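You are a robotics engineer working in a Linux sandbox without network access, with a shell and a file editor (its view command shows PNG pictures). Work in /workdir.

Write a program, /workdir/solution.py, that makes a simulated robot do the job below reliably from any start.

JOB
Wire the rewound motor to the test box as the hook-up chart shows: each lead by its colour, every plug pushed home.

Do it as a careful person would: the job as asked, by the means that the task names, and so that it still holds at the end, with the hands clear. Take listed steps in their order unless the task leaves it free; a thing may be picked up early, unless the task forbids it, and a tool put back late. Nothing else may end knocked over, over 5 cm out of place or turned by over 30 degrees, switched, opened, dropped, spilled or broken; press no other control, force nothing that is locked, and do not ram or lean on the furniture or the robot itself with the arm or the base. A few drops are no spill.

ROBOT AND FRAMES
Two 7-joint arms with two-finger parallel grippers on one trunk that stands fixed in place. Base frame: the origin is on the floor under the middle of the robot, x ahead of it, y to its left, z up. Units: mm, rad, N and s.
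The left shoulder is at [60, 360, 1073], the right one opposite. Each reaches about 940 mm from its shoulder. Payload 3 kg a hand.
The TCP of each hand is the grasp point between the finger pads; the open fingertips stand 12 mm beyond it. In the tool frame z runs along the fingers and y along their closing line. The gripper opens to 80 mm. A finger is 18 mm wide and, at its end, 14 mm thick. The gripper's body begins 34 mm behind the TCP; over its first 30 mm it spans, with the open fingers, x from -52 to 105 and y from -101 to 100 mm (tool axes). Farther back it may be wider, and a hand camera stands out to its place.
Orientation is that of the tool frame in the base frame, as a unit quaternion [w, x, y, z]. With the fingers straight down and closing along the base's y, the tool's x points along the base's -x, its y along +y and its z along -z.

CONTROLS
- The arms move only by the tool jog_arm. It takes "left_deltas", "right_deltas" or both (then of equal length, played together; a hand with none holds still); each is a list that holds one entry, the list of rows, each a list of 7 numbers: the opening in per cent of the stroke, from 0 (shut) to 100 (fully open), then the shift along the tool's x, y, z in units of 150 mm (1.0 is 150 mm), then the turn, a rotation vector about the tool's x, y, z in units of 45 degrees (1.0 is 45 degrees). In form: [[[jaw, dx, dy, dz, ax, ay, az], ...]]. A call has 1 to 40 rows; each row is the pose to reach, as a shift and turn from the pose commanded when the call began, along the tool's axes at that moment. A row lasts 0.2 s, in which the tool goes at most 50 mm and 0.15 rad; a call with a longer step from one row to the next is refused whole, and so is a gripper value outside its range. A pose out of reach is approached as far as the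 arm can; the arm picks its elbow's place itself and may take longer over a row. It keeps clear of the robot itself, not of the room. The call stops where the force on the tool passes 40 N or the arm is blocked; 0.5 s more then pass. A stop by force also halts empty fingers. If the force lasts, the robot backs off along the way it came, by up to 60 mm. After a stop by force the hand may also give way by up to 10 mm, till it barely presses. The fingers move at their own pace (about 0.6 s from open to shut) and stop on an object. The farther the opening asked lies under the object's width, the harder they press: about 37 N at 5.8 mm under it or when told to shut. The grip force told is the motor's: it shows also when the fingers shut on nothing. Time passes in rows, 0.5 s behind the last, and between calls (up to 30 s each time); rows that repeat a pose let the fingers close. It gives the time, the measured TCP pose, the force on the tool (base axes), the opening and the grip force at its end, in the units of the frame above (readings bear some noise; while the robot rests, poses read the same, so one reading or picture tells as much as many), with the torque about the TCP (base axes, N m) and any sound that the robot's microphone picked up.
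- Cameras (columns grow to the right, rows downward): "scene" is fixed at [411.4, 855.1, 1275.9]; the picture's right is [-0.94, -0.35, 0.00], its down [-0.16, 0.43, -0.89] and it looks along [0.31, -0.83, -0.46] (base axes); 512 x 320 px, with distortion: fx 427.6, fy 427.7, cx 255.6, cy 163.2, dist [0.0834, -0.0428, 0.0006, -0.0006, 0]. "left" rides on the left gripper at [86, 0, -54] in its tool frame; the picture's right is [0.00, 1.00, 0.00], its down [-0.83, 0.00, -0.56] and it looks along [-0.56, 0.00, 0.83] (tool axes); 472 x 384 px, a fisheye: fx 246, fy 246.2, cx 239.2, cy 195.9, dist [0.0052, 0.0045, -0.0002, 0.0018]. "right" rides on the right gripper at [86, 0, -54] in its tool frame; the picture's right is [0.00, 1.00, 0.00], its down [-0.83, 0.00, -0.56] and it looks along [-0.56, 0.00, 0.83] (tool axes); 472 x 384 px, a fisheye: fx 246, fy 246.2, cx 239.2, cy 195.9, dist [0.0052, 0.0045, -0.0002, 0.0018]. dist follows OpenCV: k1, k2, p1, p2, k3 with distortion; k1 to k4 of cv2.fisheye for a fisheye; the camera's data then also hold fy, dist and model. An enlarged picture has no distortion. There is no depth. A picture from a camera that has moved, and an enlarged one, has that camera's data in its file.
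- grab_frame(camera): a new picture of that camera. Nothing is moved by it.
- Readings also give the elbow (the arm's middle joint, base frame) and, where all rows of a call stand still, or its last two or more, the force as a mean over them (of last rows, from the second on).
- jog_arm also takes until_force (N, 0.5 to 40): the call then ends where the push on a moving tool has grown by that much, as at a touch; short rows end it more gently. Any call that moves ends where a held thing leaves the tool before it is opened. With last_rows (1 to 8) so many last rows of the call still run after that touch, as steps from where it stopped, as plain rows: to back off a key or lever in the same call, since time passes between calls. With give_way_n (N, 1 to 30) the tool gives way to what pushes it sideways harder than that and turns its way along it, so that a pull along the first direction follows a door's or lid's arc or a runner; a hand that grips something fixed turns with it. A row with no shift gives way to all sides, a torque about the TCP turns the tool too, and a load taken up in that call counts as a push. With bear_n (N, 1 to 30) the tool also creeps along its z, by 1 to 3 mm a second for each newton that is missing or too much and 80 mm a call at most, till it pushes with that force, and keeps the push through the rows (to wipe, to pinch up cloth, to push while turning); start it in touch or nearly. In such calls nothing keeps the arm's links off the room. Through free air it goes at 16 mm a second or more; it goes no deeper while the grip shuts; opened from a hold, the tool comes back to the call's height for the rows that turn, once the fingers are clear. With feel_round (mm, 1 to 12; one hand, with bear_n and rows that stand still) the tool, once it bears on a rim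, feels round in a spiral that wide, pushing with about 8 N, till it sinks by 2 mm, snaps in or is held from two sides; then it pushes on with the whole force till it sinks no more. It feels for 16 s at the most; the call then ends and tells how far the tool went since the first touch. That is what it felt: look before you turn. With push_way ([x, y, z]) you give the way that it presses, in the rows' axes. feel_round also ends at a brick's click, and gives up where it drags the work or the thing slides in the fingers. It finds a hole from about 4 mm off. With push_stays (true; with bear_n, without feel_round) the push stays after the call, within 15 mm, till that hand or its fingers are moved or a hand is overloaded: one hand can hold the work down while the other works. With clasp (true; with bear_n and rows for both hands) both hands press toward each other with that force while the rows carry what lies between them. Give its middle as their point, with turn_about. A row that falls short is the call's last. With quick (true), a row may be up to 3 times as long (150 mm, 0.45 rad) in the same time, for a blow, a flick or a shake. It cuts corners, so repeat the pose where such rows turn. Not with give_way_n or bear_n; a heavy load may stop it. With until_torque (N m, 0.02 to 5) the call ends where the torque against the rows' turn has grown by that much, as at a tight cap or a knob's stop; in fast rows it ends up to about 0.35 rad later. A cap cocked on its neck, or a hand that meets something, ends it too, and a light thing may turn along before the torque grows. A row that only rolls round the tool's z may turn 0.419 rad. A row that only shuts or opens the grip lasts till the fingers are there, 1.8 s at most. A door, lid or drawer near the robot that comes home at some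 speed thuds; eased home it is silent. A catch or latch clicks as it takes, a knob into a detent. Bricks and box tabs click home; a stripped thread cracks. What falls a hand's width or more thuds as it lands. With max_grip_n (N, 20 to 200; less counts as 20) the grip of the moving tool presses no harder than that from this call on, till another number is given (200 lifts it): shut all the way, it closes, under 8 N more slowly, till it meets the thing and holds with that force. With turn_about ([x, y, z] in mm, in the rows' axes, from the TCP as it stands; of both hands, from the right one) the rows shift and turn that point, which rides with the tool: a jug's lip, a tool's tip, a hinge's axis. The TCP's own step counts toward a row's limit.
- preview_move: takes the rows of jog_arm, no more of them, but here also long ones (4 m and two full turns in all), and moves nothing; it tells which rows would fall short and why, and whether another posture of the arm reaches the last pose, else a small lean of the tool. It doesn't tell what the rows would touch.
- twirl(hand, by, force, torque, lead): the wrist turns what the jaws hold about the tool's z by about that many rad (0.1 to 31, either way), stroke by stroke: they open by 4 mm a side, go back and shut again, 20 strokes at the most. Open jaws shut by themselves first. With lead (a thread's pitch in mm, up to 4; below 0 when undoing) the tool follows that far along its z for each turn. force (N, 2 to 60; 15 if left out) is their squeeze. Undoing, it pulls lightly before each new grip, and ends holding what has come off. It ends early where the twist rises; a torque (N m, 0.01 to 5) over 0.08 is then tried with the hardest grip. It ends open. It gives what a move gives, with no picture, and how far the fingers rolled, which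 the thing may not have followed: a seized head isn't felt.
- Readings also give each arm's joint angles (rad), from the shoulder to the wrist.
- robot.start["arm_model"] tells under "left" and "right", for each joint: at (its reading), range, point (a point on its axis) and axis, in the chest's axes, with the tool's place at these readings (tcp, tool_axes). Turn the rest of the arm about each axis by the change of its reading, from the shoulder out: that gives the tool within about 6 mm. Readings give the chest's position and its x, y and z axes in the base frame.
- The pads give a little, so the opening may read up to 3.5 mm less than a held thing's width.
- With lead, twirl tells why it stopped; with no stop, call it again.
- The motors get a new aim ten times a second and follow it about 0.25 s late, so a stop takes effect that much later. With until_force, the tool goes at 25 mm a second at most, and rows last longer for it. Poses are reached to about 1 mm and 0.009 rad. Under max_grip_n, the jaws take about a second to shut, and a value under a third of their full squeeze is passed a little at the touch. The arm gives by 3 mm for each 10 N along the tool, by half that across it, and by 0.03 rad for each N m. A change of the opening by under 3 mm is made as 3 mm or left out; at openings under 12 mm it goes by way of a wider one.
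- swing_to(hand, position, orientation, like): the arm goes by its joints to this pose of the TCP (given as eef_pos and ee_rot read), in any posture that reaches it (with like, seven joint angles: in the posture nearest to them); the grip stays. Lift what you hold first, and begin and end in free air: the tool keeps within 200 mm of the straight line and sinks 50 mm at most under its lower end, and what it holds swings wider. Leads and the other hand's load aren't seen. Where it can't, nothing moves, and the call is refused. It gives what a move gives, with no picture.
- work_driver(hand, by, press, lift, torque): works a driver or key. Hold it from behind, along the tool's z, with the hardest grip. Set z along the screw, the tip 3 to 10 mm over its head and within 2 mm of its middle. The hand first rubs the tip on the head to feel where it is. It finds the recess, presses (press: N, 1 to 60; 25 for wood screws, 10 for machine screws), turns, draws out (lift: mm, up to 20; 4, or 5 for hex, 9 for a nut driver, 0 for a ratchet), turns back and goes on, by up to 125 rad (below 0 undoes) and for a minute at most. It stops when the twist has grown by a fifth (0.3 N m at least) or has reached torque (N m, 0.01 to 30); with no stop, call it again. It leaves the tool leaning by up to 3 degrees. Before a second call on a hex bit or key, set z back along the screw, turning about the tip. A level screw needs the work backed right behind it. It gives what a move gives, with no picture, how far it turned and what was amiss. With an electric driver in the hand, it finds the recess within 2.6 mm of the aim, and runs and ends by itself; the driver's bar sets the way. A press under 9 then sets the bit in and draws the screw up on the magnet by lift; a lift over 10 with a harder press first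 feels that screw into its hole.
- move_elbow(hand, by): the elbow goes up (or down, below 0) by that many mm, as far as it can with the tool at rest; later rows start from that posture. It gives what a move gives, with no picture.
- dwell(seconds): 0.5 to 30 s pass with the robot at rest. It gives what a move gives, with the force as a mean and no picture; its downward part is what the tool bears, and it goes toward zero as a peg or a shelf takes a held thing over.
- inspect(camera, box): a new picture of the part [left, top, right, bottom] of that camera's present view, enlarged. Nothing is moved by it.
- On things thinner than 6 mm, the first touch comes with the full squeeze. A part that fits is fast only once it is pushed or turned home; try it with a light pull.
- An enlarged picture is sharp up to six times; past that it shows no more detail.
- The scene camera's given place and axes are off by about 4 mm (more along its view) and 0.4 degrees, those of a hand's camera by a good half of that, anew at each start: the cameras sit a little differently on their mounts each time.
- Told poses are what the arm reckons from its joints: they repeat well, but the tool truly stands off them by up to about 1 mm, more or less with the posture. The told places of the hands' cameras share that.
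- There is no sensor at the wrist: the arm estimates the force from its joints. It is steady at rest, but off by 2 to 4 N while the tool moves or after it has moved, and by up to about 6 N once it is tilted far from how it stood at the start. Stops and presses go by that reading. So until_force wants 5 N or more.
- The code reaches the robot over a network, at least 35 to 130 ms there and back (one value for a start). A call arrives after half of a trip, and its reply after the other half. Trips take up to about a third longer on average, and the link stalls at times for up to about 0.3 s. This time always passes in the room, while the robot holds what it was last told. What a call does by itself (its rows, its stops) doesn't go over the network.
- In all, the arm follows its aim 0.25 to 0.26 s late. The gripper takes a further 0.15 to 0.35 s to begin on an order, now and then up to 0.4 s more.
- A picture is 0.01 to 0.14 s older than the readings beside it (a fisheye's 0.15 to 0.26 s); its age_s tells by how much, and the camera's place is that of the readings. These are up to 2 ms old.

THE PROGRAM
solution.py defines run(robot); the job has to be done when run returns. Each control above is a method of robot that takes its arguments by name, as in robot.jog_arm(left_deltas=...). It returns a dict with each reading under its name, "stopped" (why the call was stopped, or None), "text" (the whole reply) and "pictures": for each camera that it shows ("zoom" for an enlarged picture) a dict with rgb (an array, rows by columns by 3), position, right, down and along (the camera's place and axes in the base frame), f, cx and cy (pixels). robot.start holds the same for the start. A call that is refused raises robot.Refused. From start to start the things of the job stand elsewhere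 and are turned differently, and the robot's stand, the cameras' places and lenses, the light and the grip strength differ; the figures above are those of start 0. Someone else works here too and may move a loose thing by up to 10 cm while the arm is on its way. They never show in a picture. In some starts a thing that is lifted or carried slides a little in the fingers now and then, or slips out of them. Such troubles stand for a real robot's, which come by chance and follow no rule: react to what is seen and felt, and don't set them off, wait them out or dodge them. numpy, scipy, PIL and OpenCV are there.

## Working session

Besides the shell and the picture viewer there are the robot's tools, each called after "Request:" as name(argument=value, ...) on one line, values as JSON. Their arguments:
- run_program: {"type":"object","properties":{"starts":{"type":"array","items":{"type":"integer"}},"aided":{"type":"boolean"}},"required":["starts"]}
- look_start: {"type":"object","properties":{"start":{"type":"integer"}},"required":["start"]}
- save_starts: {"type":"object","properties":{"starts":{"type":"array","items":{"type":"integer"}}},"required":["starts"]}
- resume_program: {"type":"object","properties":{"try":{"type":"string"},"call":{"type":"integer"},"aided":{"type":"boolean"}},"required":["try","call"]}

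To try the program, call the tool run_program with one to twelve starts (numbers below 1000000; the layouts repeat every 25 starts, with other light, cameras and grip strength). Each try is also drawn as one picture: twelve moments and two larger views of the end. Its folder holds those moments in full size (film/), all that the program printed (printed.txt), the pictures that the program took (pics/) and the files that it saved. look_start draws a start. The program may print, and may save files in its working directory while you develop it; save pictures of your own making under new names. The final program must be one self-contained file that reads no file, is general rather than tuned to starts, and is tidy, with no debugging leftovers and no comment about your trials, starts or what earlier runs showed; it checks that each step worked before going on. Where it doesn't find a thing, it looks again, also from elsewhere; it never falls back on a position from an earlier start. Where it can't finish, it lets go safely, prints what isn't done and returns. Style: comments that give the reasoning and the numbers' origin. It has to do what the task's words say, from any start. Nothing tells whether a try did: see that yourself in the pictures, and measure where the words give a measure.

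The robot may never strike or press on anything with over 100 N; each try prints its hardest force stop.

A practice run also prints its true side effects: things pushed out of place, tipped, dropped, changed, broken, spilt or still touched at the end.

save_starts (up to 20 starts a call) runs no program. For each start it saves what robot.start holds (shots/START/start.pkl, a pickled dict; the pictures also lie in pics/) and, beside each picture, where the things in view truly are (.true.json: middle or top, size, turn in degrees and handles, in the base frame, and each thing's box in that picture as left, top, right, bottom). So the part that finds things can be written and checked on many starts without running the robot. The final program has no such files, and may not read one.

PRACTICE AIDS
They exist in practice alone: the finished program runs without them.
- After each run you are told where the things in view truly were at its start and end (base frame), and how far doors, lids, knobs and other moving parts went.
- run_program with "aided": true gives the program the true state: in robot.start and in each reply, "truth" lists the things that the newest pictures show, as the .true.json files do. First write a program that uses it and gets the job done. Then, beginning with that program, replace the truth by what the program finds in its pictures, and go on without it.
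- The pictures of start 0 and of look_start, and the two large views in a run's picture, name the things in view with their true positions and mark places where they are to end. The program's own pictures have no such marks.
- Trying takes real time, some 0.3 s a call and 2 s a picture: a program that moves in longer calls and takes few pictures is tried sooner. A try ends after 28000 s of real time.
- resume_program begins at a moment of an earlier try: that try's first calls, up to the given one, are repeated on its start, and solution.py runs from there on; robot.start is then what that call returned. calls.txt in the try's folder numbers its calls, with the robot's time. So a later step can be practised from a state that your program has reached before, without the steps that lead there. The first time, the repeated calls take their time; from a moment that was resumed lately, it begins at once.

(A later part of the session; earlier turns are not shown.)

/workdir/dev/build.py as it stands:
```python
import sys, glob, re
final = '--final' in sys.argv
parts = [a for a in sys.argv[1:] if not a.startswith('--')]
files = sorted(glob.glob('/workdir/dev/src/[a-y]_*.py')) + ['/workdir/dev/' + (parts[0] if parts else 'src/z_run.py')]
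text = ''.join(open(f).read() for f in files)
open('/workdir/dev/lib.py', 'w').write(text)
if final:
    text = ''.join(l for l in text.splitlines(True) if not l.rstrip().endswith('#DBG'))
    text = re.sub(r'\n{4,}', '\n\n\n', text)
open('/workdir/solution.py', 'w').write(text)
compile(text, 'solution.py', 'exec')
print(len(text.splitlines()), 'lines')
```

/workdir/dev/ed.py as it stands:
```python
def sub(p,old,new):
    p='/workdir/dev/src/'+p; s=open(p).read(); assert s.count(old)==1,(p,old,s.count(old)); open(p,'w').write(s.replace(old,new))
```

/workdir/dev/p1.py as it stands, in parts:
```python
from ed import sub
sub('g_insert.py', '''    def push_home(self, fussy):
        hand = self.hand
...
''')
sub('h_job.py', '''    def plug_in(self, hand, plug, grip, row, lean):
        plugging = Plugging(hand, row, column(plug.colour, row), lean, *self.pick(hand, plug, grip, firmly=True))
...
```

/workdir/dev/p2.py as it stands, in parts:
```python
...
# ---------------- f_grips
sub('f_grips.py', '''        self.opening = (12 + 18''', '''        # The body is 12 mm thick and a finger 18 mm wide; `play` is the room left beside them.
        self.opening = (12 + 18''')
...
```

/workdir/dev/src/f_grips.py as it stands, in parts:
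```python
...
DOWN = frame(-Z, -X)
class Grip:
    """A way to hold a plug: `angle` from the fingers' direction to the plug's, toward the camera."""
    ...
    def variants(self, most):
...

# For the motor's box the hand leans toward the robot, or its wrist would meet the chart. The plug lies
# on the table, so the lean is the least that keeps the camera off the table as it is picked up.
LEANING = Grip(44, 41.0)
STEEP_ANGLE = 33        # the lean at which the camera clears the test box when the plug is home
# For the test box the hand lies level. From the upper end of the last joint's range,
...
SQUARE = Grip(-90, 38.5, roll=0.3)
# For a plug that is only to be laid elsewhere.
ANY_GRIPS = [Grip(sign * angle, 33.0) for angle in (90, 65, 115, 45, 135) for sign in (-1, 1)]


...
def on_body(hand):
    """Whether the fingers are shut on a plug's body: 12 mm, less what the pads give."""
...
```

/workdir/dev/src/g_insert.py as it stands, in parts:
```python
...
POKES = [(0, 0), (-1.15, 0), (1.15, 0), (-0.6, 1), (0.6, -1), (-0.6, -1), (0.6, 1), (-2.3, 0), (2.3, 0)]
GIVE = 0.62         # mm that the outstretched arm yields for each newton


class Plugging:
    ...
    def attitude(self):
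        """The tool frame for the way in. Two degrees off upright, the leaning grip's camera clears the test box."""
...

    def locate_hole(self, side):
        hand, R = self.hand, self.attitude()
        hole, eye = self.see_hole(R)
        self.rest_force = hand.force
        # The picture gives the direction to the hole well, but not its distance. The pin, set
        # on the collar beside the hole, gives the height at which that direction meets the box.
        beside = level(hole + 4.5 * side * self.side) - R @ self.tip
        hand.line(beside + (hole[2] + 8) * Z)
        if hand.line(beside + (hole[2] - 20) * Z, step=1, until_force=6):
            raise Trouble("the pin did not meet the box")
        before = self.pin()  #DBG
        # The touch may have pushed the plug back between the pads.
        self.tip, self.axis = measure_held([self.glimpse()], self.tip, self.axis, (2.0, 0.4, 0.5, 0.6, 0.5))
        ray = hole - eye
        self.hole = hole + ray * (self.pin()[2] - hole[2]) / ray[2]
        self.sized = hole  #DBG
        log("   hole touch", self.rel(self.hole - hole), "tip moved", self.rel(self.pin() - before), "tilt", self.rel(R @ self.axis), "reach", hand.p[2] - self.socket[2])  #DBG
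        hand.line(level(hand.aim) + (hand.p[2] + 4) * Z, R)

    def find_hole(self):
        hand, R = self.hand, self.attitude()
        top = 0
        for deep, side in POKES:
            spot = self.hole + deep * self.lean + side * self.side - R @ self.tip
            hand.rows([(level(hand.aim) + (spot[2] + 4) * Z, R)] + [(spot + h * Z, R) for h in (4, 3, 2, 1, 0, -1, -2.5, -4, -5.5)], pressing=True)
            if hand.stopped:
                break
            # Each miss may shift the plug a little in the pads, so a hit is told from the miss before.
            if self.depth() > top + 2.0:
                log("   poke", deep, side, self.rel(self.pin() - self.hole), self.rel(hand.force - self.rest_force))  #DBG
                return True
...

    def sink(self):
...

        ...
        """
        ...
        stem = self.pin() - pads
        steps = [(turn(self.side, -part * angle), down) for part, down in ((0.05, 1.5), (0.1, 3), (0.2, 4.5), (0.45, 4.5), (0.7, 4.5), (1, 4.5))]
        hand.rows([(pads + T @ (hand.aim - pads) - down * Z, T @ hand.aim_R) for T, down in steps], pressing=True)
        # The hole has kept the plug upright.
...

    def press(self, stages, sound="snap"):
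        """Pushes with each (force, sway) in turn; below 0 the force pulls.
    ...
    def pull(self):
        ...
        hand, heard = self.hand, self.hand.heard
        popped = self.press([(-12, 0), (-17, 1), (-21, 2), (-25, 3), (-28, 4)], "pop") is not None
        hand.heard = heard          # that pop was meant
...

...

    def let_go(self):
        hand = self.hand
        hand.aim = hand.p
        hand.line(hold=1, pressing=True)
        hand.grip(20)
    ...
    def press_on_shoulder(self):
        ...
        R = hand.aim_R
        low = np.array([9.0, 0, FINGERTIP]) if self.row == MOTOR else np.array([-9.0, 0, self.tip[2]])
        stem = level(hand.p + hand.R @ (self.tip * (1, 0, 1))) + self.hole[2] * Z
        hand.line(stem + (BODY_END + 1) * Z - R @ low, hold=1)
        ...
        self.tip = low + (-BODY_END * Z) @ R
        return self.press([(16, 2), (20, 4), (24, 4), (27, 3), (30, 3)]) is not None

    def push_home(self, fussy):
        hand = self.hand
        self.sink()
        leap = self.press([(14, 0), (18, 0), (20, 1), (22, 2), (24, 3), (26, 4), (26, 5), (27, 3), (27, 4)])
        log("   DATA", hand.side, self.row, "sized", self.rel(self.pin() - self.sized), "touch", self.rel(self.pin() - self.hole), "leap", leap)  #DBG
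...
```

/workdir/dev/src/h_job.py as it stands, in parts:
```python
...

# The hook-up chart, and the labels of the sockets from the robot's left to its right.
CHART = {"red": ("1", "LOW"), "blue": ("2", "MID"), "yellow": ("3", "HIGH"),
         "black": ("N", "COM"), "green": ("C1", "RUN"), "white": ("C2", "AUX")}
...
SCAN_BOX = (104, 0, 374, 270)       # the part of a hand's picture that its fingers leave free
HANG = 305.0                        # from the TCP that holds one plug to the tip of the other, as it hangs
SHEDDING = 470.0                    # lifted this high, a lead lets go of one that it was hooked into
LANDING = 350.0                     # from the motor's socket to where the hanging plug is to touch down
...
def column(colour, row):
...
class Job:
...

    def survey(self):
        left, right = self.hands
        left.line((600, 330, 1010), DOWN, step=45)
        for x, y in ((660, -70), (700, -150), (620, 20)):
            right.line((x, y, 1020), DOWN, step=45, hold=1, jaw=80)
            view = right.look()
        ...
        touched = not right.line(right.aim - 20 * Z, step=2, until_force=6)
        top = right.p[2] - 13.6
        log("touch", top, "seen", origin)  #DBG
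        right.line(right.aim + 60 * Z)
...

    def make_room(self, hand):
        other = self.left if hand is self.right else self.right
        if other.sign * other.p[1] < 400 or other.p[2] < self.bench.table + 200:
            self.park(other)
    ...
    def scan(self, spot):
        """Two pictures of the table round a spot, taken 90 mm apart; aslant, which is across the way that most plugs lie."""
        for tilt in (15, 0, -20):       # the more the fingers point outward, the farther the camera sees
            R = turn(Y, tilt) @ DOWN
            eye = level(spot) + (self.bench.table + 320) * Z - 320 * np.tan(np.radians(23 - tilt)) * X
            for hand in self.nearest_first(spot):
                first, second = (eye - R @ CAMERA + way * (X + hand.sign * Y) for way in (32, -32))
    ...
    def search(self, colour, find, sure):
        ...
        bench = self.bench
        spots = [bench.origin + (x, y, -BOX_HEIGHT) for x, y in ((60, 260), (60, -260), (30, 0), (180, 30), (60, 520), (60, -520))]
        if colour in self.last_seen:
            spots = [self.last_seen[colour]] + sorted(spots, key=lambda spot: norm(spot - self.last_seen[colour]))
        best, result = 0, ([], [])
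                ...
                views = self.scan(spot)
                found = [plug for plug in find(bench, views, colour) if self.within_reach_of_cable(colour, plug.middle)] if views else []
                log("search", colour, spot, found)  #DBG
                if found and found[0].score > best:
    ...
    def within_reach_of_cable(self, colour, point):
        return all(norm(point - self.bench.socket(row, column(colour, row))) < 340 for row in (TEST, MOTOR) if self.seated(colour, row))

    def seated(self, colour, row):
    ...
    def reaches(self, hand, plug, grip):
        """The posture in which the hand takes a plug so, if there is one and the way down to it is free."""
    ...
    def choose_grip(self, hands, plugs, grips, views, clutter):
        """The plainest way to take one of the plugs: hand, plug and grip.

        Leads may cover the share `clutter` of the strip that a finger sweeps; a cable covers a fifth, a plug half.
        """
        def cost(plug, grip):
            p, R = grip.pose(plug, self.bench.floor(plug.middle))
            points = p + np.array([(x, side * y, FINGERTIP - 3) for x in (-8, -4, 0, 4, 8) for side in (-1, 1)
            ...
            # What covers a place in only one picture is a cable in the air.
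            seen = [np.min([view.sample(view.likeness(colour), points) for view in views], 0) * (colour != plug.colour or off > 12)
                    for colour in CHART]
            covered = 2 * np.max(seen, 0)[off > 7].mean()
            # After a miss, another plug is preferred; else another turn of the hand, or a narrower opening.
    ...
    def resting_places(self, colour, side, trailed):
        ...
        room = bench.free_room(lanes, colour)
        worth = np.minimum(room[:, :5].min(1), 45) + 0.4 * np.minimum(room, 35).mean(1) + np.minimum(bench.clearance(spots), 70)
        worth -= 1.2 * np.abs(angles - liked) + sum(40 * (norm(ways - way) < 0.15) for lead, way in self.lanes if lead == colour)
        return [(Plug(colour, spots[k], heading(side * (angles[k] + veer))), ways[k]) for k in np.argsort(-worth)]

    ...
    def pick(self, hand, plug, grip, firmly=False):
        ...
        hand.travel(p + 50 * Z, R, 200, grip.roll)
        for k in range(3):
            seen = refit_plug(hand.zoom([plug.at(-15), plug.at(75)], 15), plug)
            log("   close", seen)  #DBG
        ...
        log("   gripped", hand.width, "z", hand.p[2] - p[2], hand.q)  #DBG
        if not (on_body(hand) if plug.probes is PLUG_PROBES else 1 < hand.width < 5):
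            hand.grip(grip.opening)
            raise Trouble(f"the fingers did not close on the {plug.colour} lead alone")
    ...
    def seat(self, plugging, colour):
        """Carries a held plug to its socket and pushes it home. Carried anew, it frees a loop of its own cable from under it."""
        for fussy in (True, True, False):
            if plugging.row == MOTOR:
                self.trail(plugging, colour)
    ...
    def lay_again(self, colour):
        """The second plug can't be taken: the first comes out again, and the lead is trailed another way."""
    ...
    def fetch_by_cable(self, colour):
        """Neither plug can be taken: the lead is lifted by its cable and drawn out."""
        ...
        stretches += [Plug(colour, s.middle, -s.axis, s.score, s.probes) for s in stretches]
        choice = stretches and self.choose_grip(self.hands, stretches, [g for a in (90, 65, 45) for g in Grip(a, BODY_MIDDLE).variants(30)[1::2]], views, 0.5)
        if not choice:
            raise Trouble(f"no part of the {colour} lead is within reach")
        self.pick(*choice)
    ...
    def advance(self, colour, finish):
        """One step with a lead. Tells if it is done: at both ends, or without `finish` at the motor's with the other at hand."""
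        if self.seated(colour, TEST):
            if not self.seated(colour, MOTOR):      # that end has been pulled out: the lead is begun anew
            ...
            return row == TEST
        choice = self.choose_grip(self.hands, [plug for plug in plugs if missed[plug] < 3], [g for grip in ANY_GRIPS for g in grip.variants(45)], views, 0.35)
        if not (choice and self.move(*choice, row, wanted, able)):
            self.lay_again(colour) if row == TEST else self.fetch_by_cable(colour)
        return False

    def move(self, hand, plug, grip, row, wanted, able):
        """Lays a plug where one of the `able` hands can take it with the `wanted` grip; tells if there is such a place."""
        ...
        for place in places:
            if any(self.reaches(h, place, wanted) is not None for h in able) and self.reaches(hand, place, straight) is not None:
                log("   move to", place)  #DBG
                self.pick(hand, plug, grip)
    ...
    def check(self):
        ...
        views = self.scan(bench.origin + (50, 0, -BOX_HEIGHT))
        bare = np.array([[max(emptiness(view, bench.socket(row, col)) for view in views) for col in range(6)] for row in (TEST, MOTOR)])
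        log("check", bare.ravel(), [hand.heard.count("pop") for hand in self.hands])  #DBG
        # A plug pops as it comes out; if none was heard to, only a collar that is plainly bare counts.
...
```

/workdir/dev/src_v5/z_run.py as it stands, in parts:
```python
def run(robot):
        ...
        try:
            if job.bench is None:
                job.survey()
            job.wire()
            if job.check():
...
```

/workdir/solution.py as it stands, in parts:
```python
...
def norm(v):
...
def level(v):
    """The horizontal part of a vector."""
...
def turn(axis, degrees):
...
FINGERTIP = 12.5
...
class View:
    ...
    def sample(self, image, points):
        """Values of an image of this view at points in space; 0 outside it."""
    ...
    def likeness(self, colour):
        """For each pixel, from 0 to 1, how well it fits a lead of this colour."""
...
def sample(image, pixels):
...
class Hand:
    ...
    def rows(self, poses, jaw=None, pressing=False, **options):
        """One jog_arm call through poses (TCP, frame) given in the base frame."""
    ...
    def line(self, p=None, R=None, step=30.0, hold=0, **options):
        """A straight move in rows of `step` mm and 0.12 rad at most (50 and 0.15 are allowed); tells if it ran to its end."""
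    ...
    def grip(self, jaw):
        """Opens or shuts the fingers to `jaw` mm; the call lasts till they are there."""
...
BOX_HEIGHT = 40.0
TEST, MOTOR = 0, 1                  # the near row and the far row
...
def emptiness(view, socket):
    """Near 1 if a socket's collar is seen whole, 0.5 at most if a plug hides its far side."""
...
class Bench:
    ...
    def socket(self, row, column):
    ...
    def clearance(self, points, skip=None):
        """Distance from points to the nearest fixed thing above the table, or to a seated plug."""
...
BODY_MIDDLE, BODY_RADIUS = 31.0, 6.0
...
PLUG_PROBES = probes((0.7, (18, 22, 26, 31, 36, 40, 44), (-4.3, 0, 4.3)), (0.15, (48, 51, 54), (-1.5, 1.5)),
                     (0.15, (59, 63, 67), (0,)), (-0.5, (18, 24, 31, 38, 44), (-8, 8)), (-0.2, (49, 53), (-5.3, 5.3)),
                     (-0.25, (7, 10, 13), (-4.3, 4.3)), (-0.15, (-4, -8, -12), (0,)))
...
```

```bash
cd /workdir/dev && cat > p3.py <<'E'
from ed import sub
sub('f_grips.py', '''# For the motor's box the hand leans toward the robot, or its wrist would meet the chart. The plug lies
# on the table, so the lean is the least that keeps the camera off the table as it is picked up.
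LEANING = Grip(44, 41.0)
''', '''# A plug that lies on the table can't be taken in line with the fingers; at 44 degrees the counterweight clears
# the table by 9 mm. Over the motor's box the hand then leans by as much, toward the robot and away from the chart.
LEANING = Grip(44, 41.0)
''')
# ---------------- g_insert
sub('g_insert.py', '''GIVE = 0.62         # mm that the outstretched arm yields for each newton
''', '''GIVE = 0.62         # mm that the outstretched arm and the pads yield for each newton
# Pushes, as force and sway. Push fits take up to about 25 N, and the pads begin to slide at 28.
PUSHES = [(14, 0), (18, 0), (20, 1), (22, 2), (24, 3), (26, 4), (26, 5), (27, 3), (27, 4)]
SHOULDER_PUSHES = [(16, 2), (20, 4), (24, 4), (27, 3), (30, 3)]
PULLS = [(-12, 0), (-17, 1), (-21, 2), (-25, 3), (-28, 4)]
''')
sub('g_insert.py', '''self.press([(-12, 0), (-17, 1), (-21, 2), (-25, 3), (-28, 4)], "pop")''', '''self.press(PULLS, "pop")''')
sub('g_insert.py', '''self.press([(16, 2), (20, 4), (24, 4), (27, 3), (30, 3)])''', '''self.press(SHOULDER_PUSHES)''')
sub('g_insert.py', '''self.press([(14, 0), (18, 0), (20, 1), (22, 2), (24, 3), (26, 4), (26, 5), (27, 3), (27, 4)])''', '''self.press(PUSHES)''')
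sub('g_insert.py', '''    def locate_hole(self, side):
        hand, R''', '''    def locate_hole(self, side):
        """Finds the hole by sight, and the box's top by a touch on the given side of it."""
        hand, R''')
sub('g_insert.py', '''    def find_hole(self):
        hand, R = self.hand, self.attitude()
''', '''    def find_hole(self):
        """Pokes till the pin sinks in. A miss yields the last 5.5 mm of the stroke, which is a push of 9 N."""
        hand, R = self.hand, self.attitude()
''')
sub('g_insert.py', '''            hand.rows([(level(hand.aim) + (spot[2] + 4) * Z, R)] + [(spot + h * Z, R) for h in (4, 3, 2, 1, 0, -1, -2.5, -4, -5.5)], pressing=True)
''', '''            stroke = [level(hand.aim) + (spot[2] + 4) * Z] + [spot + h * Z for h in (4, 3, 2, 1, 0, -1, -2.5, -4, -5.5)]
            hand.rows([(p, R) for p in stroke], pressing=True)
''')
sub('g_insert.py', '''        steps = [(turn(self.side, -part * angle), down) for part, down in ((0.05, 1.5), (0.1, 3), (0.2, 4.5), (0.45, 4.5), (0.7, 4.5), (1, 4.5))]
''', '''        steps = zip([turn(self.side, -part * angle) for part in (0.05, 0.1, 0.2, 0.45, 0.7, 1)], (1.5, 3, 4.5, 4.5, 4.5, 4.5))
''')
sub('g_insert.py', '''    def let_go(self):
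        hand = self.hand
''', '''    def let_go(self):
        """Takes the push off first, so that the arm does not spring on as the fingers open."""
        hand = self.hand
''')
sub('g_insert.py', '''        low = np.array([9.0, 0, FINGERTIP]) if self.row == MOTOR else np.array([-9.0, 0, self.tip[2]])
''', '''        low = np.array([9.0, 0, FINGERTIP]) if self.row == MOTOR else np.array([-9.0, 0, self.tip[2]])     # the pads' lowest edge
''')
sub('g_insert.py', '''    def push_home(self, fussy):
        hand = self.hand
''', '''    def push_home(self, fussy):
        """Tells if the plug has snapped home. If `fussy`, a plug that may have trapped a cable is not left in."""
        hand = self.hand
''')
# ---------------- h_job
sub('h_job.py', '''# The hook-up chart, and the labels of the sockets from the robot's left to its right.
''', '''# The printed hook-up chart (colour: test box, motor), and the sockets' labels from the robot's left to its right.
''')
sub('h_job.py', '''HANG = 305.0                        # from the TCP that holds one plug to the tip of the other, as it hangs
''', '''# These follow from the lead's length, and from how its stiff cable arches.
HANG = 305.0                        # from the TCP that holds one plug to the tip of the other, as it hangs
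SPAN = 340.0                        # a loose plug can lie no farther than this from its seated partner
''')
sub('h_job.py', '''    def survey(self):
        left, right = self.hands
        left.line((600, 330, 1010), DOWN, step=45)
''', '''    def survey(self):
        """Finds the boxes, the chart and the leads."""
        left, right = self.hands
        left.line((600, 330, 1010), DOWN, step=45)      # out of the other hand's way
''')
sub('h_job.py', '''        top = right.p[2] - 13.6
''', '''        top = right.p[2] - 13.6         # so far the shut fingertips stand beyond the TCP
''')
sub('h_job.py', '''    def make_room(self, hand):
        other''', '''    def make_room(self, hand):
        """One hand works at a time; the other waits high up on its own side."""
        other''')
sub('h_job.py', '''        """Two pictures of the table round a spot, taken 90 mm apart; aslant, which is across the way that most plugs lie."""
''', '''        """Two pictures of the table round a spot, from 320 mm up and 90 mm apart: enough to tell heights by."""
''')
sub('h_job.py', '''            eye = level(spot) + (self.bench.table + 320) * Z - 320 * np.tan(np.radians(23 - tilt)) * X
''', '''            # The middle of SCAN_BOX looks 23 degrees off the fingers' direction.
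            eye = level(spot) + (self.bench.table + 320) * Z - 320 * np.tan(np.radians(23 - tilt)) * X
''')
sub('h_job.py', '''        spots = [bench.origin + (x, y, -BOX_HEIGHT) for x, y in ((60, 260), (60, -260), (30, 0), (180, 30), (60, 520), (60, -520))]
''', '''        spots = [bench.origin + (x, y, -BOX_HEIGHT)
                 for x, y in ((60, 260), (60, -260), (30, 0), (180, 30), (60, 520), (60, -520))]
''')
sub('h_job.py', '''                found = [plug for plug in find(bench, views, colour) if self.within_reach_of_cable(colour, plug.middle)] if views else []
''', '''                found = find(bench, views, colour) if views else []
                found = [plug for plug in found if self.within_reach_of_cable(colour, plug.middle)]
''')
sub('h_job.py', '''        return all(norm(point - self.bench.socket(row, column(colour, row))) < 340 for row in (TEST, MOTOR) if self.seated(colour, row))
''', '''        return all(norm(point - self.bench.socket(row, column(colour, row))) < SPAN
                   for row in (TEST, MOTOR) if self.seated(colour, row))
''')
sub('h_job.py', '''        Leads may cover the share `clutter` of the strip that a finger sweeps; a cable covers a fifth, a plug half.
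        """
''', '''        Leads may cover the share `clutter` of the strip that a finger sweeps; a cable covers a fifth, a plug half.
        The costs are scaled so that a cable under a finger, a miss and 25 degrees of skew each count about 1.
        """
''')
sub('h_job.py', '''            seen = [np.min([view.sample(view.likeness(colour), points) for view in views], 0) * (colour != plug.colour or off > 12)
                    for colour in CHART]
''', '''            seen = [np.min([view.sample(view.likeness(colour), points) for view in views], 0)
                    * (colour != plug.colour or off > 12) for colour in CHART]
''')
sub('h_job.py', '''        worth = np.minimum(room[:, :5].min(1), 45) + 0.4 * np.minimum(room, 35).mean(1) + np.minimum(bench.clearance(spots), 70)
        worth -= 1.2 * np.abs(angles - liked) + sum(40 * (norm(ways - way) < 0.15) for lead, way in self.lanes if lead == colour)
''', '''        # Room counts up to what the fingers need beside other leads, and the palm beside fixed things.
        worth = np.minimum(room[:, :5].min(1), 45) + 0.4 * np.minimum(room, 35).mean(1)
        worth += np.minimum(bench.clearance(spots), 70) - 1.2 * np.abs(angles - liked)
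        worth -= sum(40 * (norm(ways - way) < 0.15) for lead, way in self.lanes if lead == colour)      # tried before
''')
sub('h_job.py', '''        for k in range(3):
            seen = refit_plug''', '''        for k in range(3):      # close up, the aim is set right; and someone may have moved the plug meanwhile
            seen = refit_plug''')
sub('h_job.py', '''        if not (on_body(hand) if plug.probes is PLUG_PROBES else 1 < hand.width < 5):
''', '''        if not (on_body(hand) if plug.probes is PLUG_PROBES else 1 < hand.width < 5):       # a cable is 4 mm thick
''')
sub('h_job.py', '''        """Carries a held plug to its socket and pushes it home. Carried anew, it frees a loop of its own cable from under it."""
        for fussy in (True, True, False):
''', '''        """Carries a held plug to its socket and pushes it home."""
        for fussy in (True, True, False):       # carried anew, its own cable falls another way
''')
sub('h_job.py', '''        choice = stretches and self.choose_grip(self.hands, stretches, [g for a in (90, 65, 45) for g in Grip(a, BODY_MIDDLE).variants(30)[1::2]], views, 0.5)
        if not choice:
''', '''        choice = self.choose_grip(self.hands, stretches, CABLE_GRIPS, views, 0.5)
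        if not choice:
''')
sub('f_grips.py', '''# For a plug that is only to be laid elsewhere.
ANY_GRIPS = [Grip(sign * angle, 33.0) for angle in (90, 65, 115, 45, 135) for sign in (-1, 1)]
''', '''# For a plug that is only to be laid elsewhere, and for a cable.
ANY_GRIPS = [grip for angle in (90, 65, 115, 45, 135) for sign in (-1, 1) for grip in Grip(sign * angle, 33.0).variants(45)]
CABLE_GRIPS = [Grip(angle, BODY_MIDDLE, skew=skew, play=9) for angle in (90, 65, 45) for skew in range(-30, 31, 15)]
''')
sub('h_job.py', '''        choice = self.choose_grip(self.hands, [plug for plug in plugs if missed[plug] < 3], [g for grip in ANY_GRIPS for g in grip.variants(45)], views, 0.35)
        if not (choice and self.move(*choice, row, wanted, able)):
            self.lay_again(colour) if row == TEST else self.fetch_by_cable(colour)
        return False
''', '''        choice = self.choose_grip(self.hands, [plug for plug in plugs if missed[plug] < 3], ANY_GRIPS, views, 0.35)
        if not (choice and self.move(*choice, row, wanted, able)):
            (self.lay_again if row == TEST else self.fetch_by_cable)(colour)
        return False
''')
sub('h_job.py', '''        """One step with a lead. Tells if it is done: at both ends, or without `finish` at the motor's with the other at hand."""
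''', '''        """One step with a lead; tells if it is done.

        Without `finish`, it is done when it is in the motor's box and its other plug lies ready to be taken.
        """
''')
sub('h_job.py', '''            if any(self.reaches(h, place, wanted) is not None for h in able) and self.reaches(hand, place, straight) is not None:
''', '''            handy = any(self.reaches(other, place, wanted) is not None for other in able)
            if handy and self.reaches(hand, place, straight) is not None:
''')
sub('h_job.py', '''        bare = np.array([[max(emptiness(view, bench.socket(row, col)) for view in views) for col in range(6)] for row in (TEST, MOTOR)])
''', '''        bare = np.max([[[emptiness(view, bench.socket(row, col)) for col in range(6)] for row in (TEST, MOTOR)]
                       for view in views], 0)
''')
sub('z_run.py', '''            if job.bench is None:
                job.survey()
''', '''            if not job.last_seen:
                job.survey()
''')
E
python3 p3.py; python3 build.py --final; awk '{ if (length($0) > 128) print FNR": "$0 }' /workdir/solution.py; grep -n "variants" /workdir/solution.py; grep -n "no.*views\|views\[0\]" /workdir/solution.py
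```

```text
1540 lines
1049:         low = np.array([9.0, 0, FINGERTIP]) if self.row == MOTOR else np.array([-9.0, 0, self.tip[2]])     # the pads' lowest edge
815:    def variants(self, most):
835:ANY_GRIPS = [grip for angle in (90, 65, 115, 45, 135) for sign in (-1, 1) for grip in Grip(sign * angle, 33.0).variants(45)]
1363:                           if any(self.reaches(hand, place, grip) is not None for grip in SQUARE.variants(30)[::2])), places[0])
1449:        choice = self.choose_grip(able, [plug for plug in plugs if missed[plug] < 2], wanted.variants(30), views, 0.13)
535:    def note_leads(self, views):
682:    x, y = bench.origin[0], views[0].eye[1]
1201:                    self.bench.note_leads(views)
```

```bash
cd /workdir/dev && cat > p4.py <<'E'
from ed import sub
sub('g_insert.py', '''        low = np.array([9.0, 0, FINGERTIP]) if self.row == MOTOR else np.array([-9.0, 0, self.tip[2]])     # the pads' lowest edge
''', '''        # The pads' lowest edge is set just over that face.
        low = np.array([9.0, 0, FINGERTIP]) if self.row == MOTOR else np.array([-9.0, 0, self.tip[2]])
''')
E
python3 p4.py; python3 build.py
```

```text
1593 lines
```

Request:
run_program(starts=[56,61,28,59])

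```text
start 56: the program ran to its end; ended at 1305 s after 717 calls; force stops 0; side effects: none; picture: runs/038_start56/film.png
truly, at the start (base frame, mm): red test lead middle [610.0, 346.0, 723.0]; red plug middle [557.0, 252.0, 726.0], turned 164.0 degrees; red plug middle [600.0, 245.0, 726.0], turned 160.0 degrees; blue test lead middle [555.0, -312.0, 723.0]; blue plug middle [584.0, -211.0, 726.0], turned 138.0 degrees; blue plug middle [623.0, -232.0, 726.0], turned 90.0 degrees; yellow test lead middle [672.0, 328.0, 724.0]; yellow plug middle [682.0, 222.0, 726.0], turned 16.0 degrees; yellow plug middle [725.0, 237.0, 726.0], turned 18.0 degrees; black test lead middle [685.0, -331.0, 724.0]; black plug middle [679.0, -217.0, 726.0], turned -2.0 degrees; black plug middle [725.0, -243.0, 726.0], turned -21.0 degrees; green test lead middle [782.0, 302.0, 722.0]; green plug middle [796.0, 198.0, 726.0], turned 26.0 degrees; green plug middle [838.0, 213.0, 726.0], turned -166.0 degrees; white test lead middle [753.0, -288.0, 723.0]
truly, at the end (base frame, mm): red test lead middle [741.0, 108.0, 802.0]; red plug middle [762.0, 60.0, 772.0], turned -13.0 degrees; red plug middle [647.0, 100.0, 772.0], turned -150.0 degrees; blue test lead middle [725.0, -11.0, 830.0]; blue plug middle [762.0, -100.0, 772.0], turned 13.0 degrees; blue plug middle [647.0, 60.0, 772.0], turned -81.0 degrees; yellow test lead middle [733.0, 11.0, 801.0]; yellow plug middle [762.0, -20.0, 772.0], turned 169.0 degrees; yellow plug middle [647.0, 20.0, 772.0], turned 171.0 degrees; black test lead middle [738.0, -38.0, 802.0]; black plug middle [762.0, 20.0, 772.0], turned 18.0 degrees; black plug middle [647.0, -20.0, 772.0], turned -169.0 degrees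; green test lead middle [707.0, 37.0, 837.0]; green plug middle [762.0, 100.0, 772.0], turned 166.0 degrees; green plug middle [647.0, -60.0, 772.0], turned -116.0 degrees; white test lead middle [738.0, -114.0, 799.0]
commanded pose now lies on the row's line, as far along as the tool got [2.9 0.6 2.1]
   picture 122 right t 1166.6
   held [-0.02 -0.09  0.21  0.05 -0.09  0.  ] q 3.02 tip [-44.42   2.39   5.22]
   hole touch [-1.04  0.09 -2.48] tip moved [0.24 0.13 0.02] tilt [ 0.  0. -1.] reach 43.0
   poke 0 0 [-0.3   0.03 -4.81] [0.6 0.6 5.7]
   steepen 0
   press 14 0 [ -0.08   0.14 -10.78] [ 1.1 -0.6 11.8] 11.2
   press 18 0 [ -0.35  -0.   -11.98] [ 2.9 -1.5 17.1] 11.2
    heard: snap
   press 20 1 [ -0.67  -0.   -14.66] [ 1.9 -1.3 16.4] 11.2
   press 22 2 [ -1.03   0.3  -16.15] [ 1.3 -1.1 19.8] 11.2
   press 24 3 [ -1.9    0.25 -16.59] [ 0.1 -2.2 25.6] 11.2
   DATA right 0 sized [ -2.94   0.33 -19.07] touch [ -1.9    0.25 -16.59] leap 3.88
===== red 0 True
   picture 123 left t 1214.1
   picture 124 left t 1215.8
search red [692.83 268.98 724.8 ] [<red [693.  269.  724.8] yaw 115 dip -0 s 0.96>]
   pick left <red [693.  269.  724.8] yaw 115 dip -0 s 0.96> <grip -90 skew 15 open 31>
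   picture 125 left t 1227.6
   close <red [690.8 267.9 724.8] yaw 115 dip -0 s 0.93>
   picture 126 left t 1230.2
   close <red [691.1 268.1 724.8] yaw 116 dip -0 s 0.95>
   gripped 11.2 z 0.0 [-0.49  1.02  0.69  1.72 -0.92  0.75 -3.32]
   prior [-39.56  -0.     7.49] [-1.  0.  0.]
   picture 127 left t 1248.6
   picture 128 left t 1250.3
   picture 129 left t 1252.3
   held [ 0.31 -1.8  -2.56  1.51  0.41  0.  ] q 4.33 tip [-39.86   1.53   9.12]
   picture 130 left t 1255.1
   socket [-0.79  2.78  1.99] clear 0.7
   stopped left [638.5  95.2 797.7] stopped in row 15 (left hand): the force on the tool changed by as much as was asked; the commanded pose now lies on the row's line, as far along as the tool got [ 0.4 -0.3  1.8]
   picture 131 left t 1259.7
   held [-0.22 -0.3  -0.02 -0.   -0.44  0.  ] q 2.6 tip [-39.64   2.11   9.14]
   hole touch [-1.13  0.06 -2.47] tip moved [-0.02  0.58  0.22] tilt [ 0.    0.01 -1.  ] reach 38.9
   poke 0 0 [-0.7   0.39 -5.24] [-0.6 -0.9  4.9]
   steepen 0
   press 14 0 [ -0.72   0.44 -13.18] [0.4 0.  9.4] 11.2
    heard: snap
   press 18 0 [ -0.52   0.35 -16.17] [ 0.7 -0.8 16.7] 11.2
   press 20 1 [ -0.63   0.38 -16.14] [-0.2 -0.8 20.6] 11.2
   DATA left 0 sized [ -1.75   0.43 -18.62] touch [ -0.63   0.38 -16.14] leap 6.43
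   picture 132 right t 1297.8
   picture 133 right t 1299.5
check [0.27 0.24 0.23 0.49 0.27 0.26 0.16 0.18 0.21 0.1  0.12 0.25] [0, 0]
All twelve plugs have snapped home.
DONE 12 [[1, 1, 1, 1, 1, 1], [1, 1, 1, 1, 1, 1]] 1300.7 1305.2

start 61: the program ran to its end; ended at 1546 s after 896 calls; force stops 0; side effects: none; picture: runs/038_start61/film.png
truly, at the start (base frame, mm): red test lead middle [658.0, 232.0, 723.0]; red plug middle [616.0, 132.0, 726.0], turned -8.0 degrees; red plug middle [658.0, 131.0, 726.0], turned 145.0 degrees; blue test lead middle [608.0, -467.0, 723.0]; blue plug middle [616.0, -362.0, 726.0], turned 152.0 degrees; blue plug middle [658.0, -375.0, 726.0], turned 96.0 degrees; yellow test lead middle [735.0, 208.0, 722.0]; yellow plug middle [709.0, 106.0, 726.0], turned 4.0 degrees; yellow plug middle [753.0, 104.0, 726.0], turned 168.0 degrees; black test lead middle [731.0, -425.0, 723.0]; black plug middle [719.0, -321.0, 726.0], turned 164.0 degrees; black plug middle [763.0, -325.0, 726.0], turned 3.0 degrees; green test lead middle [752.0, 281.0, 724.0]; green plug middle [741.0, 174.0, 726.0], turned 2.0 degrees; green plug middle [790.0, 183.0, 726.0], turned 10.0 degrees; white test lead middle [875.0, -412.0, 723.0]
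truly, at the end (base frame, mm): red test lead middle [722.0, -20.0, 803.0]; red plug middle [812.0, -40.0, 772.0], turned 171.0 degrees; red plug middle [697.0, 0.0, 772.0], turned -100.0 degrees; blue test lead middle [779.0, -109.0, 830.0]; blue plug middle [812.0, -200.0, 772.0], turned 18.0 degrees; blue plug middle [697.0, -40.0, 772.0], turned -85.0 degrees; yellow test lead middle [775.0, -141.0, 794.0]; yellow plug middle [812.0, -120.0, 772.0], turned 172.0 degrees; yellow plug middle [697.0, -80.0, 772.0], turned -134.0 degrees; black test lead middle [782.0, -137.0, 821.0]; black plug middle [812.0, -80.0, 772.0], turned 16.0 degrees; black plug middle [697.0, -120.0, 772.0], turned -158.0 degrees; green test lead middle [782.0, -95.0, 831.0]; green plug middle [697.0, -160.0, 772.0], turned 133.0 degrees; green plug middle [812.0, 0.0, 772.0], turned 168.0 degrees; white test lead middle [788.0, -203.0, 790.0]
0.9  1.3]
   picture 168 left t 1416.8
   held [ 0.26 -0.24 -0.57 -0.1  -0.06  0.  ] q 6.49 tip [21.74 -0.02 34.7 ]
   hole touch [-1.73  0.01 -0.58] tip moved [-0.62  0.29 -0.28] tilt [ 0.03  0.   -1.  ] reach 42.5
   poke 0 0 [-1.2  -0.18 -5.11] [-1.85  2.01  3.1 ]
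   steepen 9.53
   press 14 0 [ -0.42   0.35 -11.31] [-4.25  1.29  9.6 ] 11.1
   press 18 0 [ -0.56   0.25 -12.37] [-0.7  0.5 15.4] 11.1
    heard: snap
   press 20 1 [ -0.1    0.08 -16.48] [-1.68 -0.05 14.9 ] 11.1
   press 22 2 [  0.16   0.06 -16.57] [ 1.43 -0.78 20.3 ] 11.1
   DATA left 1 sized [ -1.57   0.06 -17.15] touch [  0.16   0.06 -16.57] leap 5.17
===== red 0 True
   picture 169 left t 1449.2
   picture 170 left t 1450.8
search red [785.06 124.82 724.8 ] [<red [796.7 110.3 724.8] yaw 117 dip -0 s 0.92>]
   pick left <red [796.7 110.3 724.8] yaw 117 dip -0 s 0.92> <grip -90 skew 15 open 31>
   picture 171 left t 1462.7
   close <red [796.6 110.3 724.8] yaw 117 dip -0 s 0.93>
   picture 172 left t 1465.2
   close <red [796.1 110.  724.8] yaw 117 dip -0 s 0.95>
   gripped 11.1 z 0.2 [ 0.05  1.41  0.63  0.8  -0.71  1.09 -3.44]
   prior [-39.54  -0.     7.69] [-1.  0.  0.]
   picture 173 left t 1483.2
   picture 174 left t 1484.8
   picture 175 left t 1486.7
   held [ 2.19 -0.    2.25  1.31  0.02  0.  ] q 3.75 tip [-41.72   0.02   4.62]
   picture 176 left t 1489.4
   socket [ 4.18 -0.29  3.7 ] clear 0.67
   stopped left [690.3  -4.  802.6] stopped in row 14 (left hand): the force on the tool changed by as much as was asked; the commanded pose now lies on the row's line, as far along as the tool got [-0.2 -2.9 -0.9]
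   picture 177 left t 1493.9
   held [ 0.   -0.02  1.37  0.25 -0.   -0.  ] q 2.4 tip [-41.69   0.05   3.1 ]
   hole touch [-0.58  0.   -1.52] tip moved [1.52 0.03 0.  ] tilt [ 0.  0. -1.] reach 43.8
   poke 0 0 [ 0.26  0.31 -4.28] [ 0.8 -0.5  4. ]
   steepen 0
   press 14 0 [  0.12   0.36 -10.45] [ 0.4 -1.8 11.3] 11.1
   press 18 0 [ -0.31   0.28 -11.72] [ 1.4 -1.4 16.9] 11.1
    heard: snap
   press 20 1 [ -0.05   0.26 -14.7 ] [ 0.  -1.3 13.6] 11.1
   press 22 2 [ -0.56   0.31 -16.08] [-0.1 -2.2 20.3] 11.1
   press 24 3 [ -0.8    0.36 -16.16] [-0.7 -1.4 23.3] 11.1
   DATA left 0 sized [ -1.38   0.36 -17.68] touch [ -0.8    0.36 -16.16] leap 4.25
   picture 178 right t 1541.2
   picture 179 right t 1542.7
check [0.18 0.23 0.24 0.48 0.25 0.24 0.4  0.17 0.27 0.1  0.1  0.2 ] [0, 0]
All twelve plugs have snapped home.
DONE 12 [[1, 1, 1, 1, 1, 1], [1, 1, 1, 1, 1, 1]] 1543.8 1546.1

start 28: the program ran to its end; ended at 1300 s after 706 calls; force stops 1, the hardest at 40 N; side effects: none; picture: runs/038_start28/film.png
truly, at the start (base frame, mm): red test lead middle [635.0, 335.0, 722.0]; red plug middle [575.0, 248.0, 726.0], turned -17.0 degrees; red plug middle [616.0, 231.0, 726.0], turned 145.0 degrees; blue test lead middle [616.0, -315.0, 723.0]; blue plug middle [591.0, -212.0, 726.0], turned 171.0 degrees; blue plug middle [635.0, -211.0, 726.0], turned 114.0 degrees; yellow test lead middle [729.0, 335.0, 724.0]; yellow plug middle [682.0, 239.0, 726.0], turned 164.0 degrees; yellow plug middle [725.0, 232.0, 726.0], turned 164.0 degrees; black test lead middle [715.0, -303.0, 723.0]; black plug middle [679.0, -204.0, 726.0], turned 178.0 degrees; black plug middle [722.0, -197.0, 726.0], turned 17.0 degrees; green test lead middle [795.0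, 345.0, 724.0]; green plug middle [770.0, 247.0, 726.0], turned -2.0 degrees; green plug middle [809.0, 238.0, 726.0], turned -4.0 degrees; white test lead middle [831.0, -344.0, 723.0]
truly, at the end (base frame, mm): red test lead middle [737.0, 104.0, 788.0]; red plug middle [762.0, 60.0, 772.0], turned 161.0 degrees; red plug middle [647.0, 100.0, 772.0], turned -59.0 degrees; blue test lead middle [734.0, 0.0, 829.0]; blue plug middle [647.0, 60.0, 772.0], turned 46.0 degrees; blue plug middle [762.0, -100.0, 772.0], turned 21.0 degrees; yellow test lead middle [743.0, 34.0, 807.0]; yellow plug middle [762.0, -20.0, 772.0], turned 153.0 degrees; yellow plug middle [647.0, 20.0, 772.0], turned -2.0 degrees; black test lead middle [740.0, -35.0, 814.0]; black plug middle [762.0, 20.0, 772.0], turned 21.0 degrees; black plug middle [647.0, -20.0, 772.0], turned 154.0 degrees; green test lead middle [719.0, 22.0, 834.0]; green plug middle [762.0, 100.0, 772.0], turned 164.0 degrees; green plug middle [647.0, -60.0, 772.0], turned -99.0 degrees; white test lead middle [737.0, -106.0, 791.0]
the tool got [-4.8  2.2  3.1]
   picture 121 right t 1161.5
   held [ 0.26  0.17 -0.25 -0.15  0.01  0.01] q 3.45 tip [-31.58  -1.03   3.28]
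   hole touch [-0.7  -0.06 -1.54] tip moved [-0.34 -0.18 -0.26] tilt [-0. -0. -1.] reach 35.6
   poke 0 0 [-0.56 -0.36 -4.39] [1.5 1.1 5. ]
   steepen 12
   press 14 0 [-3.26 -0.33 -9.55] [-1.9 -0.2 14.1] 11.1
   press 18 0 [ -2.71  -0.37 -11.44] [-2.6  0.4 16.9] 11.3
   press 20 1 [ -2.7   -0.37 -11.73] [-0.2  0.6 19.5] 11.3
    heard: snap
   press 22 2 [ -1.37  -0.54 -15.77] [ 0.1  0.  16.1] 11.3
   press 24 3 [ -1.5   -0.74 -15.93] [ 0.5  0.  26.7] 11.3
   DATA right 0 sized [ -2.19  -0.79 -17.47] touch [ -1.5   -0.74 -15.93] leap 4.32
===== red 0 True
   picture 122 left t 1210.0
   picture 123 left t 1211.7
search red [694.86 204.21 724.7 ] [<red [695.4 202.4 724.7] yaw 135 dip -0 s 0.94>]
   pick left <red [695.4 202.4 724.7] yaw 135 dip -0 s 0.94> <grip -90 skew 0 open 26>
   picture 124 left t 1222.2
   close <red [694.  201.  724.7] yaw 135 dip -0 s 0.95>
   picture 125 left t 1224.8
   close <red [694.6 201.6 724.7] yaw 135 dip -0 s 0.92>
   gripped 11.1 z 0.0 [-0.32  1.03  0.64  1.65 -0.83  0.76 -3.21]
   prior [-39.21  -0.     7.47] [-1. -0. -0.]
   picture 126 left t 1243.0
   picture 127 left t 1244.7
   picture 128 left t 1246.7
   held [ 6.19 -0.19 -2.01  1.14  0.29  0.  ] q 3.35 tip [-45.39  -0.01   8.76]
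   picture 129 left t 1249.5
   socket [-5.45 -2.32 -1.12] clear 0.63
   stopped left [638.9  95.5 801.1] stopped in row 13 (left hand): the force on the tool changed by as much as was asked; the commanded pose now lies on the row's line, as far along as the tool got [ 0.2 -0.8  1.9]
   picture 130 left t 1253.9
   held [ 0.75  0.17  0.06 -0.13 -0.05  0.01] q 2.55 tip [-46.13  -0.16   8.77]
   hole touch [-1.12 -0.02 -2.47] tip moved [-0.02 -0.14 -0.75] tilt [-0.  0. -1.] reach 42.4
   poke 0 0 [-0.5  -0.27 -4.18] [ 0.5 -1.1  2.5]
   steepen 0
   press 14 0 [ -0.37  -0.1  -12.31] [ 1.6 -2.1 10.8] 11.3
    heard: snap
   press 18 0 [ -0.3   -0.37 -15.78] [-0.3 -1.6 11.1] 11.3
   press 20 1 [ -1.29  -0.37 -16.39] [ 2.4 -3.  24.9] 11.3
   press 22 2 [ -1.36  -0.37 -16.38] [ 0.9 -2.2 19.8] 11.3
   DATA left 0 sized [ -2.48  -0.39 -18.85] touch [ -1.36  -0.37 -16.38] leap 6.52
   picture 131 left t 1292.5
   picture 132 left t 1294.2
check [0.2  0.18 0.19 0.19 0.21 0.11 0.16 0.1  0.22 0.09 0.2  0.26] [0, 0]
All twelve plugs have snapped home.
DONE 12 [[1, 1, 1, 1, 1, 1], [1, 1, 1, 1, 1, 1]] 1298.9 1299.7

start 59: the program crashed; ended at 1053 s after 593 calls; force stops 4, the hardest at 65 N; side effects: test green lead a on the floor; test green lead b on the floor; picture: runs/038_start59/film.png
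truly, at the start (base frame, mm): red test lead middle [693.0, 185.0, 722.0]; red plug middle [622.0, 106.0, 726.0], turned 2.0 degrees; red plug middle [660.0, 85.0, 726.0], turned 123.0 degrees; blue test lead middle [666.0, -407.0, 723.0]; blue plug middle [617.0, -314.0, 726.0], turned -175.0 degrees; blue plug middle [659.0, -302.0, 726.0], turned 127.0 degrees; yellow test lead middle [759.0, 246.0, 724.0]; yellow plug middle [732.0, 145.0, 726.0], turned -15.0 degrees; yellow plug middle [775.0, 141.0, 726.0], turned 1.0 degrees; black test lead middle [749.0, -403.0, 723.0]; black plug middle [735.0, -299.0, 726.0], turned 165.0 degrees; black plug middle [778.0, -302.0, 726.0], turned 5.0 degrees; green test lead middle [827.0, 213.0, 722.0]; green plug middle [828.0, 107.0, 726.0], turned 20.0 degrees; green plug middle [871.0, 118.0, 726.0], turned -178.0 degrees; white test lead middle [825.0, -411.0, 723.0]
truly, at the end (base frame, mm): red test lead middle [853.0, 10.0, 755.0]; red plug middle [768.0, 125.0, 726.0], turned 38.0 degrees; red plug middle [812.0, -40.0, 772.0], turned 158.0 degrees; blue test lead middle [667.0, -406.0, 723.0]; blue plug middle [617.0, -313.0, 726.0], turned -170.0 degrees; blue plug middle [659.0, -302.0, 726.0], turned 64.0 degrees; yellow test lead middle [771.0, -129.0, 790.0]; yellow plug middle [697.0, -80.0, 772.0], turned 23.0 degrees; yellow plug middle [812.0, -120.0, 772.0], turned -168.0 degrees; black test lead middle [782.0, -129.0, 834.0]; black plug middle [812.0, -80.0, 772.0], turned 16.0 degrees; black plug middle [697.0, -120.0, 772.0], turned -157.0 degrees; green test lead middle [611.0, 385.0, 19.0]; green plug middle [611.0, 432.0, 6.0], turned 100.0 degrees; green plug middle [510.0, 409.0, 6.0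], turned -119.0 degrees; white test lead middle [851.0, -209.0, 760.0]
h the green lead, the plug has slipped in the fingers; looking again.
===== green 1 False
   picture 117 left t 995.4
   picture 118 left t 997.2
search green [716.6  119.41 724.6 ] []
   picture 119 left t 1000.6
   picture 120 left t 1002.4
search green [754.17 160.97 718.6 ] []
    heard: thud, thud
   picture 121 right t 1011.6
   picture 122 right t 1013.4
search green [724.17 -99.03 718.6 ] []
   picture 123 left t 1023.2
   picture 124 left t 1025.0
search green [874.17 -69.03 718.6 ] []
   picture 125 left t 1030.1
   picture 126 left t 1032.0
search green [754.17 420.97 718.6 ] []
   picture 127 right t 1039.3
   picture 128 right t 1041.1
search green [ 754.17 -359.03  718.6 ] []
   picture 129 right t 1044.7
   picture 130 right t 1046.4
search green [ 754.17 -619.03  718.6 ] []
   picture 131 left t 1051.1
   picture 132 left t 1052.8
Traceback (most recent call last):
  File "solution.py", line 1583, in run
    job.wire()
    ~~~~~~~~^^
  File "solution.py", line 1548, in wire
    self.work_on(colour, finish=False)
    ~~~~~~~~~~~~^^^^^^^^^^^^^^^^^^^^^^
  File "solution.py", line 1532, in work_on
    if self.advance(colour, finish):
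       ~~~~~~~~~~~~^^^^^^^^^^^^^^^^
  File "solution.py", line 1507, in advance
    (self.lay_again if row == TEST else self.fetch_by_cable)(colour)
    ~~~~~~~~~~~~~~~~~~~~~~~~~~~~~~~~~~~~~~~~~~~~~~~~~~~~~~~~^^^^^^^^
  File "solution.py", line 1472, in fetch_by_cable
    views, stretches = self.search(colour, find_cable, 0.4)
                       ~~~~~~~~~~~^^^^^^^^^^^^^^^^^^^^^^^^^
  File "solution.py", line 1259, in search
    found = find(bench, views, colour) if views else []
            ~~~~^^^^^^^^^^^^^^^^^^^^^^
  File "solution.py", line 708, in find_cable
    points = points[bench.clearance(points) > 1]
                    ~~~~~~~~~~~~~~~^^^^^^^^
  File "solution.py", line 551, in clearance
    chart = self.cell(self.chart, points - 0.2 * (points[..., 2:] - self.table) * X)
  File "solution.py", line 530, in cell
    return sample(image, ij[..., ::-1])
  File "solution.py", line 203, in sample
    out = cv2.remap(image, folded, None, cv2.INTER_LINEAR)
cv2.error: OpenCV(4.12.0) /io/opencv/modules/imgproc/src/imgwarp.cpp:1703: error: (-215:Assertion failed) !_map1.empty() in function 'remap'
```

```bash
cd /workdir/dev && W=260 ./lg2.sh 038_start59
```

```text
[6] black 1 False | s [<[732 -300 724] yaw 86 s 0.73>, <[777 -302 724] yaw 84 s 0.67>] | s [<[732 -298 724] yaw 86 s 0.75>, <[776 -301 724] yaw 85 s 0.68>] | pick right <black [732 -298 724] yaw 86 s 0.75> <grip 44 skew 0 open 26> | rest <black [769 -303 724] 
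[17] black 0 False | s [<[777 -295 724] yaw -131 s 0.70>] | s [<[777 -294 724] yaw -131 s 0.70>] | s [] | s [] | s [] | ready right (<black [777 -294 724] yaw -131 s 0.70>, <grip -90 skew -15 open 31>) | 
[27] yellow 1 False | s [<[735 150 724] yaw -96 s 0.91>, <[777 146 724] yaw -90 s 0.87>] | move to <yellow [634 281 724] yaw 90 s 1.00> | pick left <yellow [777 146 724] yaw -90 s 0.87> <grip -90 skew 0 open 26> | 
[31] yellow 1 False | s [<[638 285 724] yaw 64 s 0.89>, <[730 162 724] yaw -4 s 0.89>] | pick right <yellow [638 285 724] yaw 64 s 0.89> <grip 44 skew 0 open 26> | rest <yellow [723 -330 724] yaw -132 s 1.00> way -112 low 14.0 | IN right clear 0.7 misses 1 pre
[40] yellow 0 False | s [<[731 -308 724] yaw -134 s 0.88>] | ready right (<yellow [731 -308 724] yaw -134 s 0.88>, <grip -90 skew 0 open 26>) | 
[42] yellow 0 True | s [<[732 -307 724] yaw -134 s 0.85>] | pick right <yellow [732 -307 724] yaw -134 s 0.85> <grip -90 skew 0 open 26> | 
    [46] ! With the yellow lead, something lies under the fingers beside the yellow plug; looking again. 
[46] yellow 0 True | s [<[732 -306 724] yaw -134 s 0.87>] | pick right <yellow [732 -306 724] yaw -134 s 0.87> <grip -90 skew -15 open 31> | IN right clear 0.72 misses 0 press 20 err [-0.33 0.05 -16.12] leap 6.88 reach 41.6 | 
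[55] black 0 True | s [<[778 -293 724] yaw -132 s 0.70>] | s [<[778 -291 724] yaw -132 s 0.71>] | s [] | s [] | s [] | pick right <black [778 -291 724] yaw -132 s 0.71> <grip -90 skew -15 open 31> | IN right clear 0.68 misses 0 press 22 err [-0.83 -0.09 -16.05
[72] red 1 False | s [<[624 111 724] yaw -108 s 0.96>, <[662 90 724] yaw -111 s 0.95>] | pick left <red [662 90 724] yaw -111 s 0.95> <grip 44 skew 0 open 26> | rest <red [746 117 724] yaw 132 s 1.00> way 112 low 14.0 | IN left clear 0.77 misses 0 press 22 err
[81] red 0 False | s [<[772 129 724] yaw 125 s 0.91>] | ready left (<red [772 129 724] yaw 125 s 0.91>, <grip -90 skew 0 open 26>) | 
[83] white 1 False | s [<[819 -307 724] yaw 80 s 0.95>, <[862 -314 724] yaw 79 s 0.94>] | pick right <white [819 -307 724] yaw 80 s 0.95> <grip 44 skew -15 open 31> | rest <white [746 -314 724] yaw -132 s 1.00> way -112 low 14.0 | IN right clear 0.4,0.49,0.42,
[95] white 0 False | s [<[758 -302 724] yaw -131 s 0.92>] | ready right (<white [758 -302 724] yaw -131 s 0.92>, <grip -90 skew 0 open 26>) | 
[97] green 1 False | s [<[831 112 724] yaw -75 s 0.81>, <[874 122 724] yaw -73 s 0.77>] | pick left <green [831 112 724] yaw -75 s 0.81> <grip 44 skew 0 open 26> | rest <green [803 151 724] yaw 112 s 1.00> way 92 low 14.0 | 
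    [106] ! stopped left [798.1 5.8 802.4] the force on the tool passed its limit at 54 N (the readings are from after the stop); the commanded pose is now the measured one [1.6 0.7 5.] 
    [111] ! stopped left [801.7 5.4 798.8] the force on the tool passed its limit at 65 N (the readings are from after the stop); the commanded pose is now the measured one [-1.5 -1. -2.8] 
    [111] ! stopped left [803.7 5.9 804.2] the force on the tool passed its limit at 50 N (the readings are from after the stop); the commanded pose is now the measured one [2.7 0.8 11.] 
    [116] ! stopped left [778.9 11.4 774.9] the force on the tool passed its limit at 40 N (the readings are from after the stop); the commanded pose is now the measured one [-1.3 -0.3 3.5] IN left clear 0.72,0.7,0.7 misses 4 press 27 err [8.05 0.7 -28.64] lea
    [116] ! With the green lead, the plug has slipped in the fingers; looking again. 
[116] green 1 False | s [] | s [] | 
    [120] ! heard: thud, thud s [] | s [] | s [] | s [] | s [] | 
```

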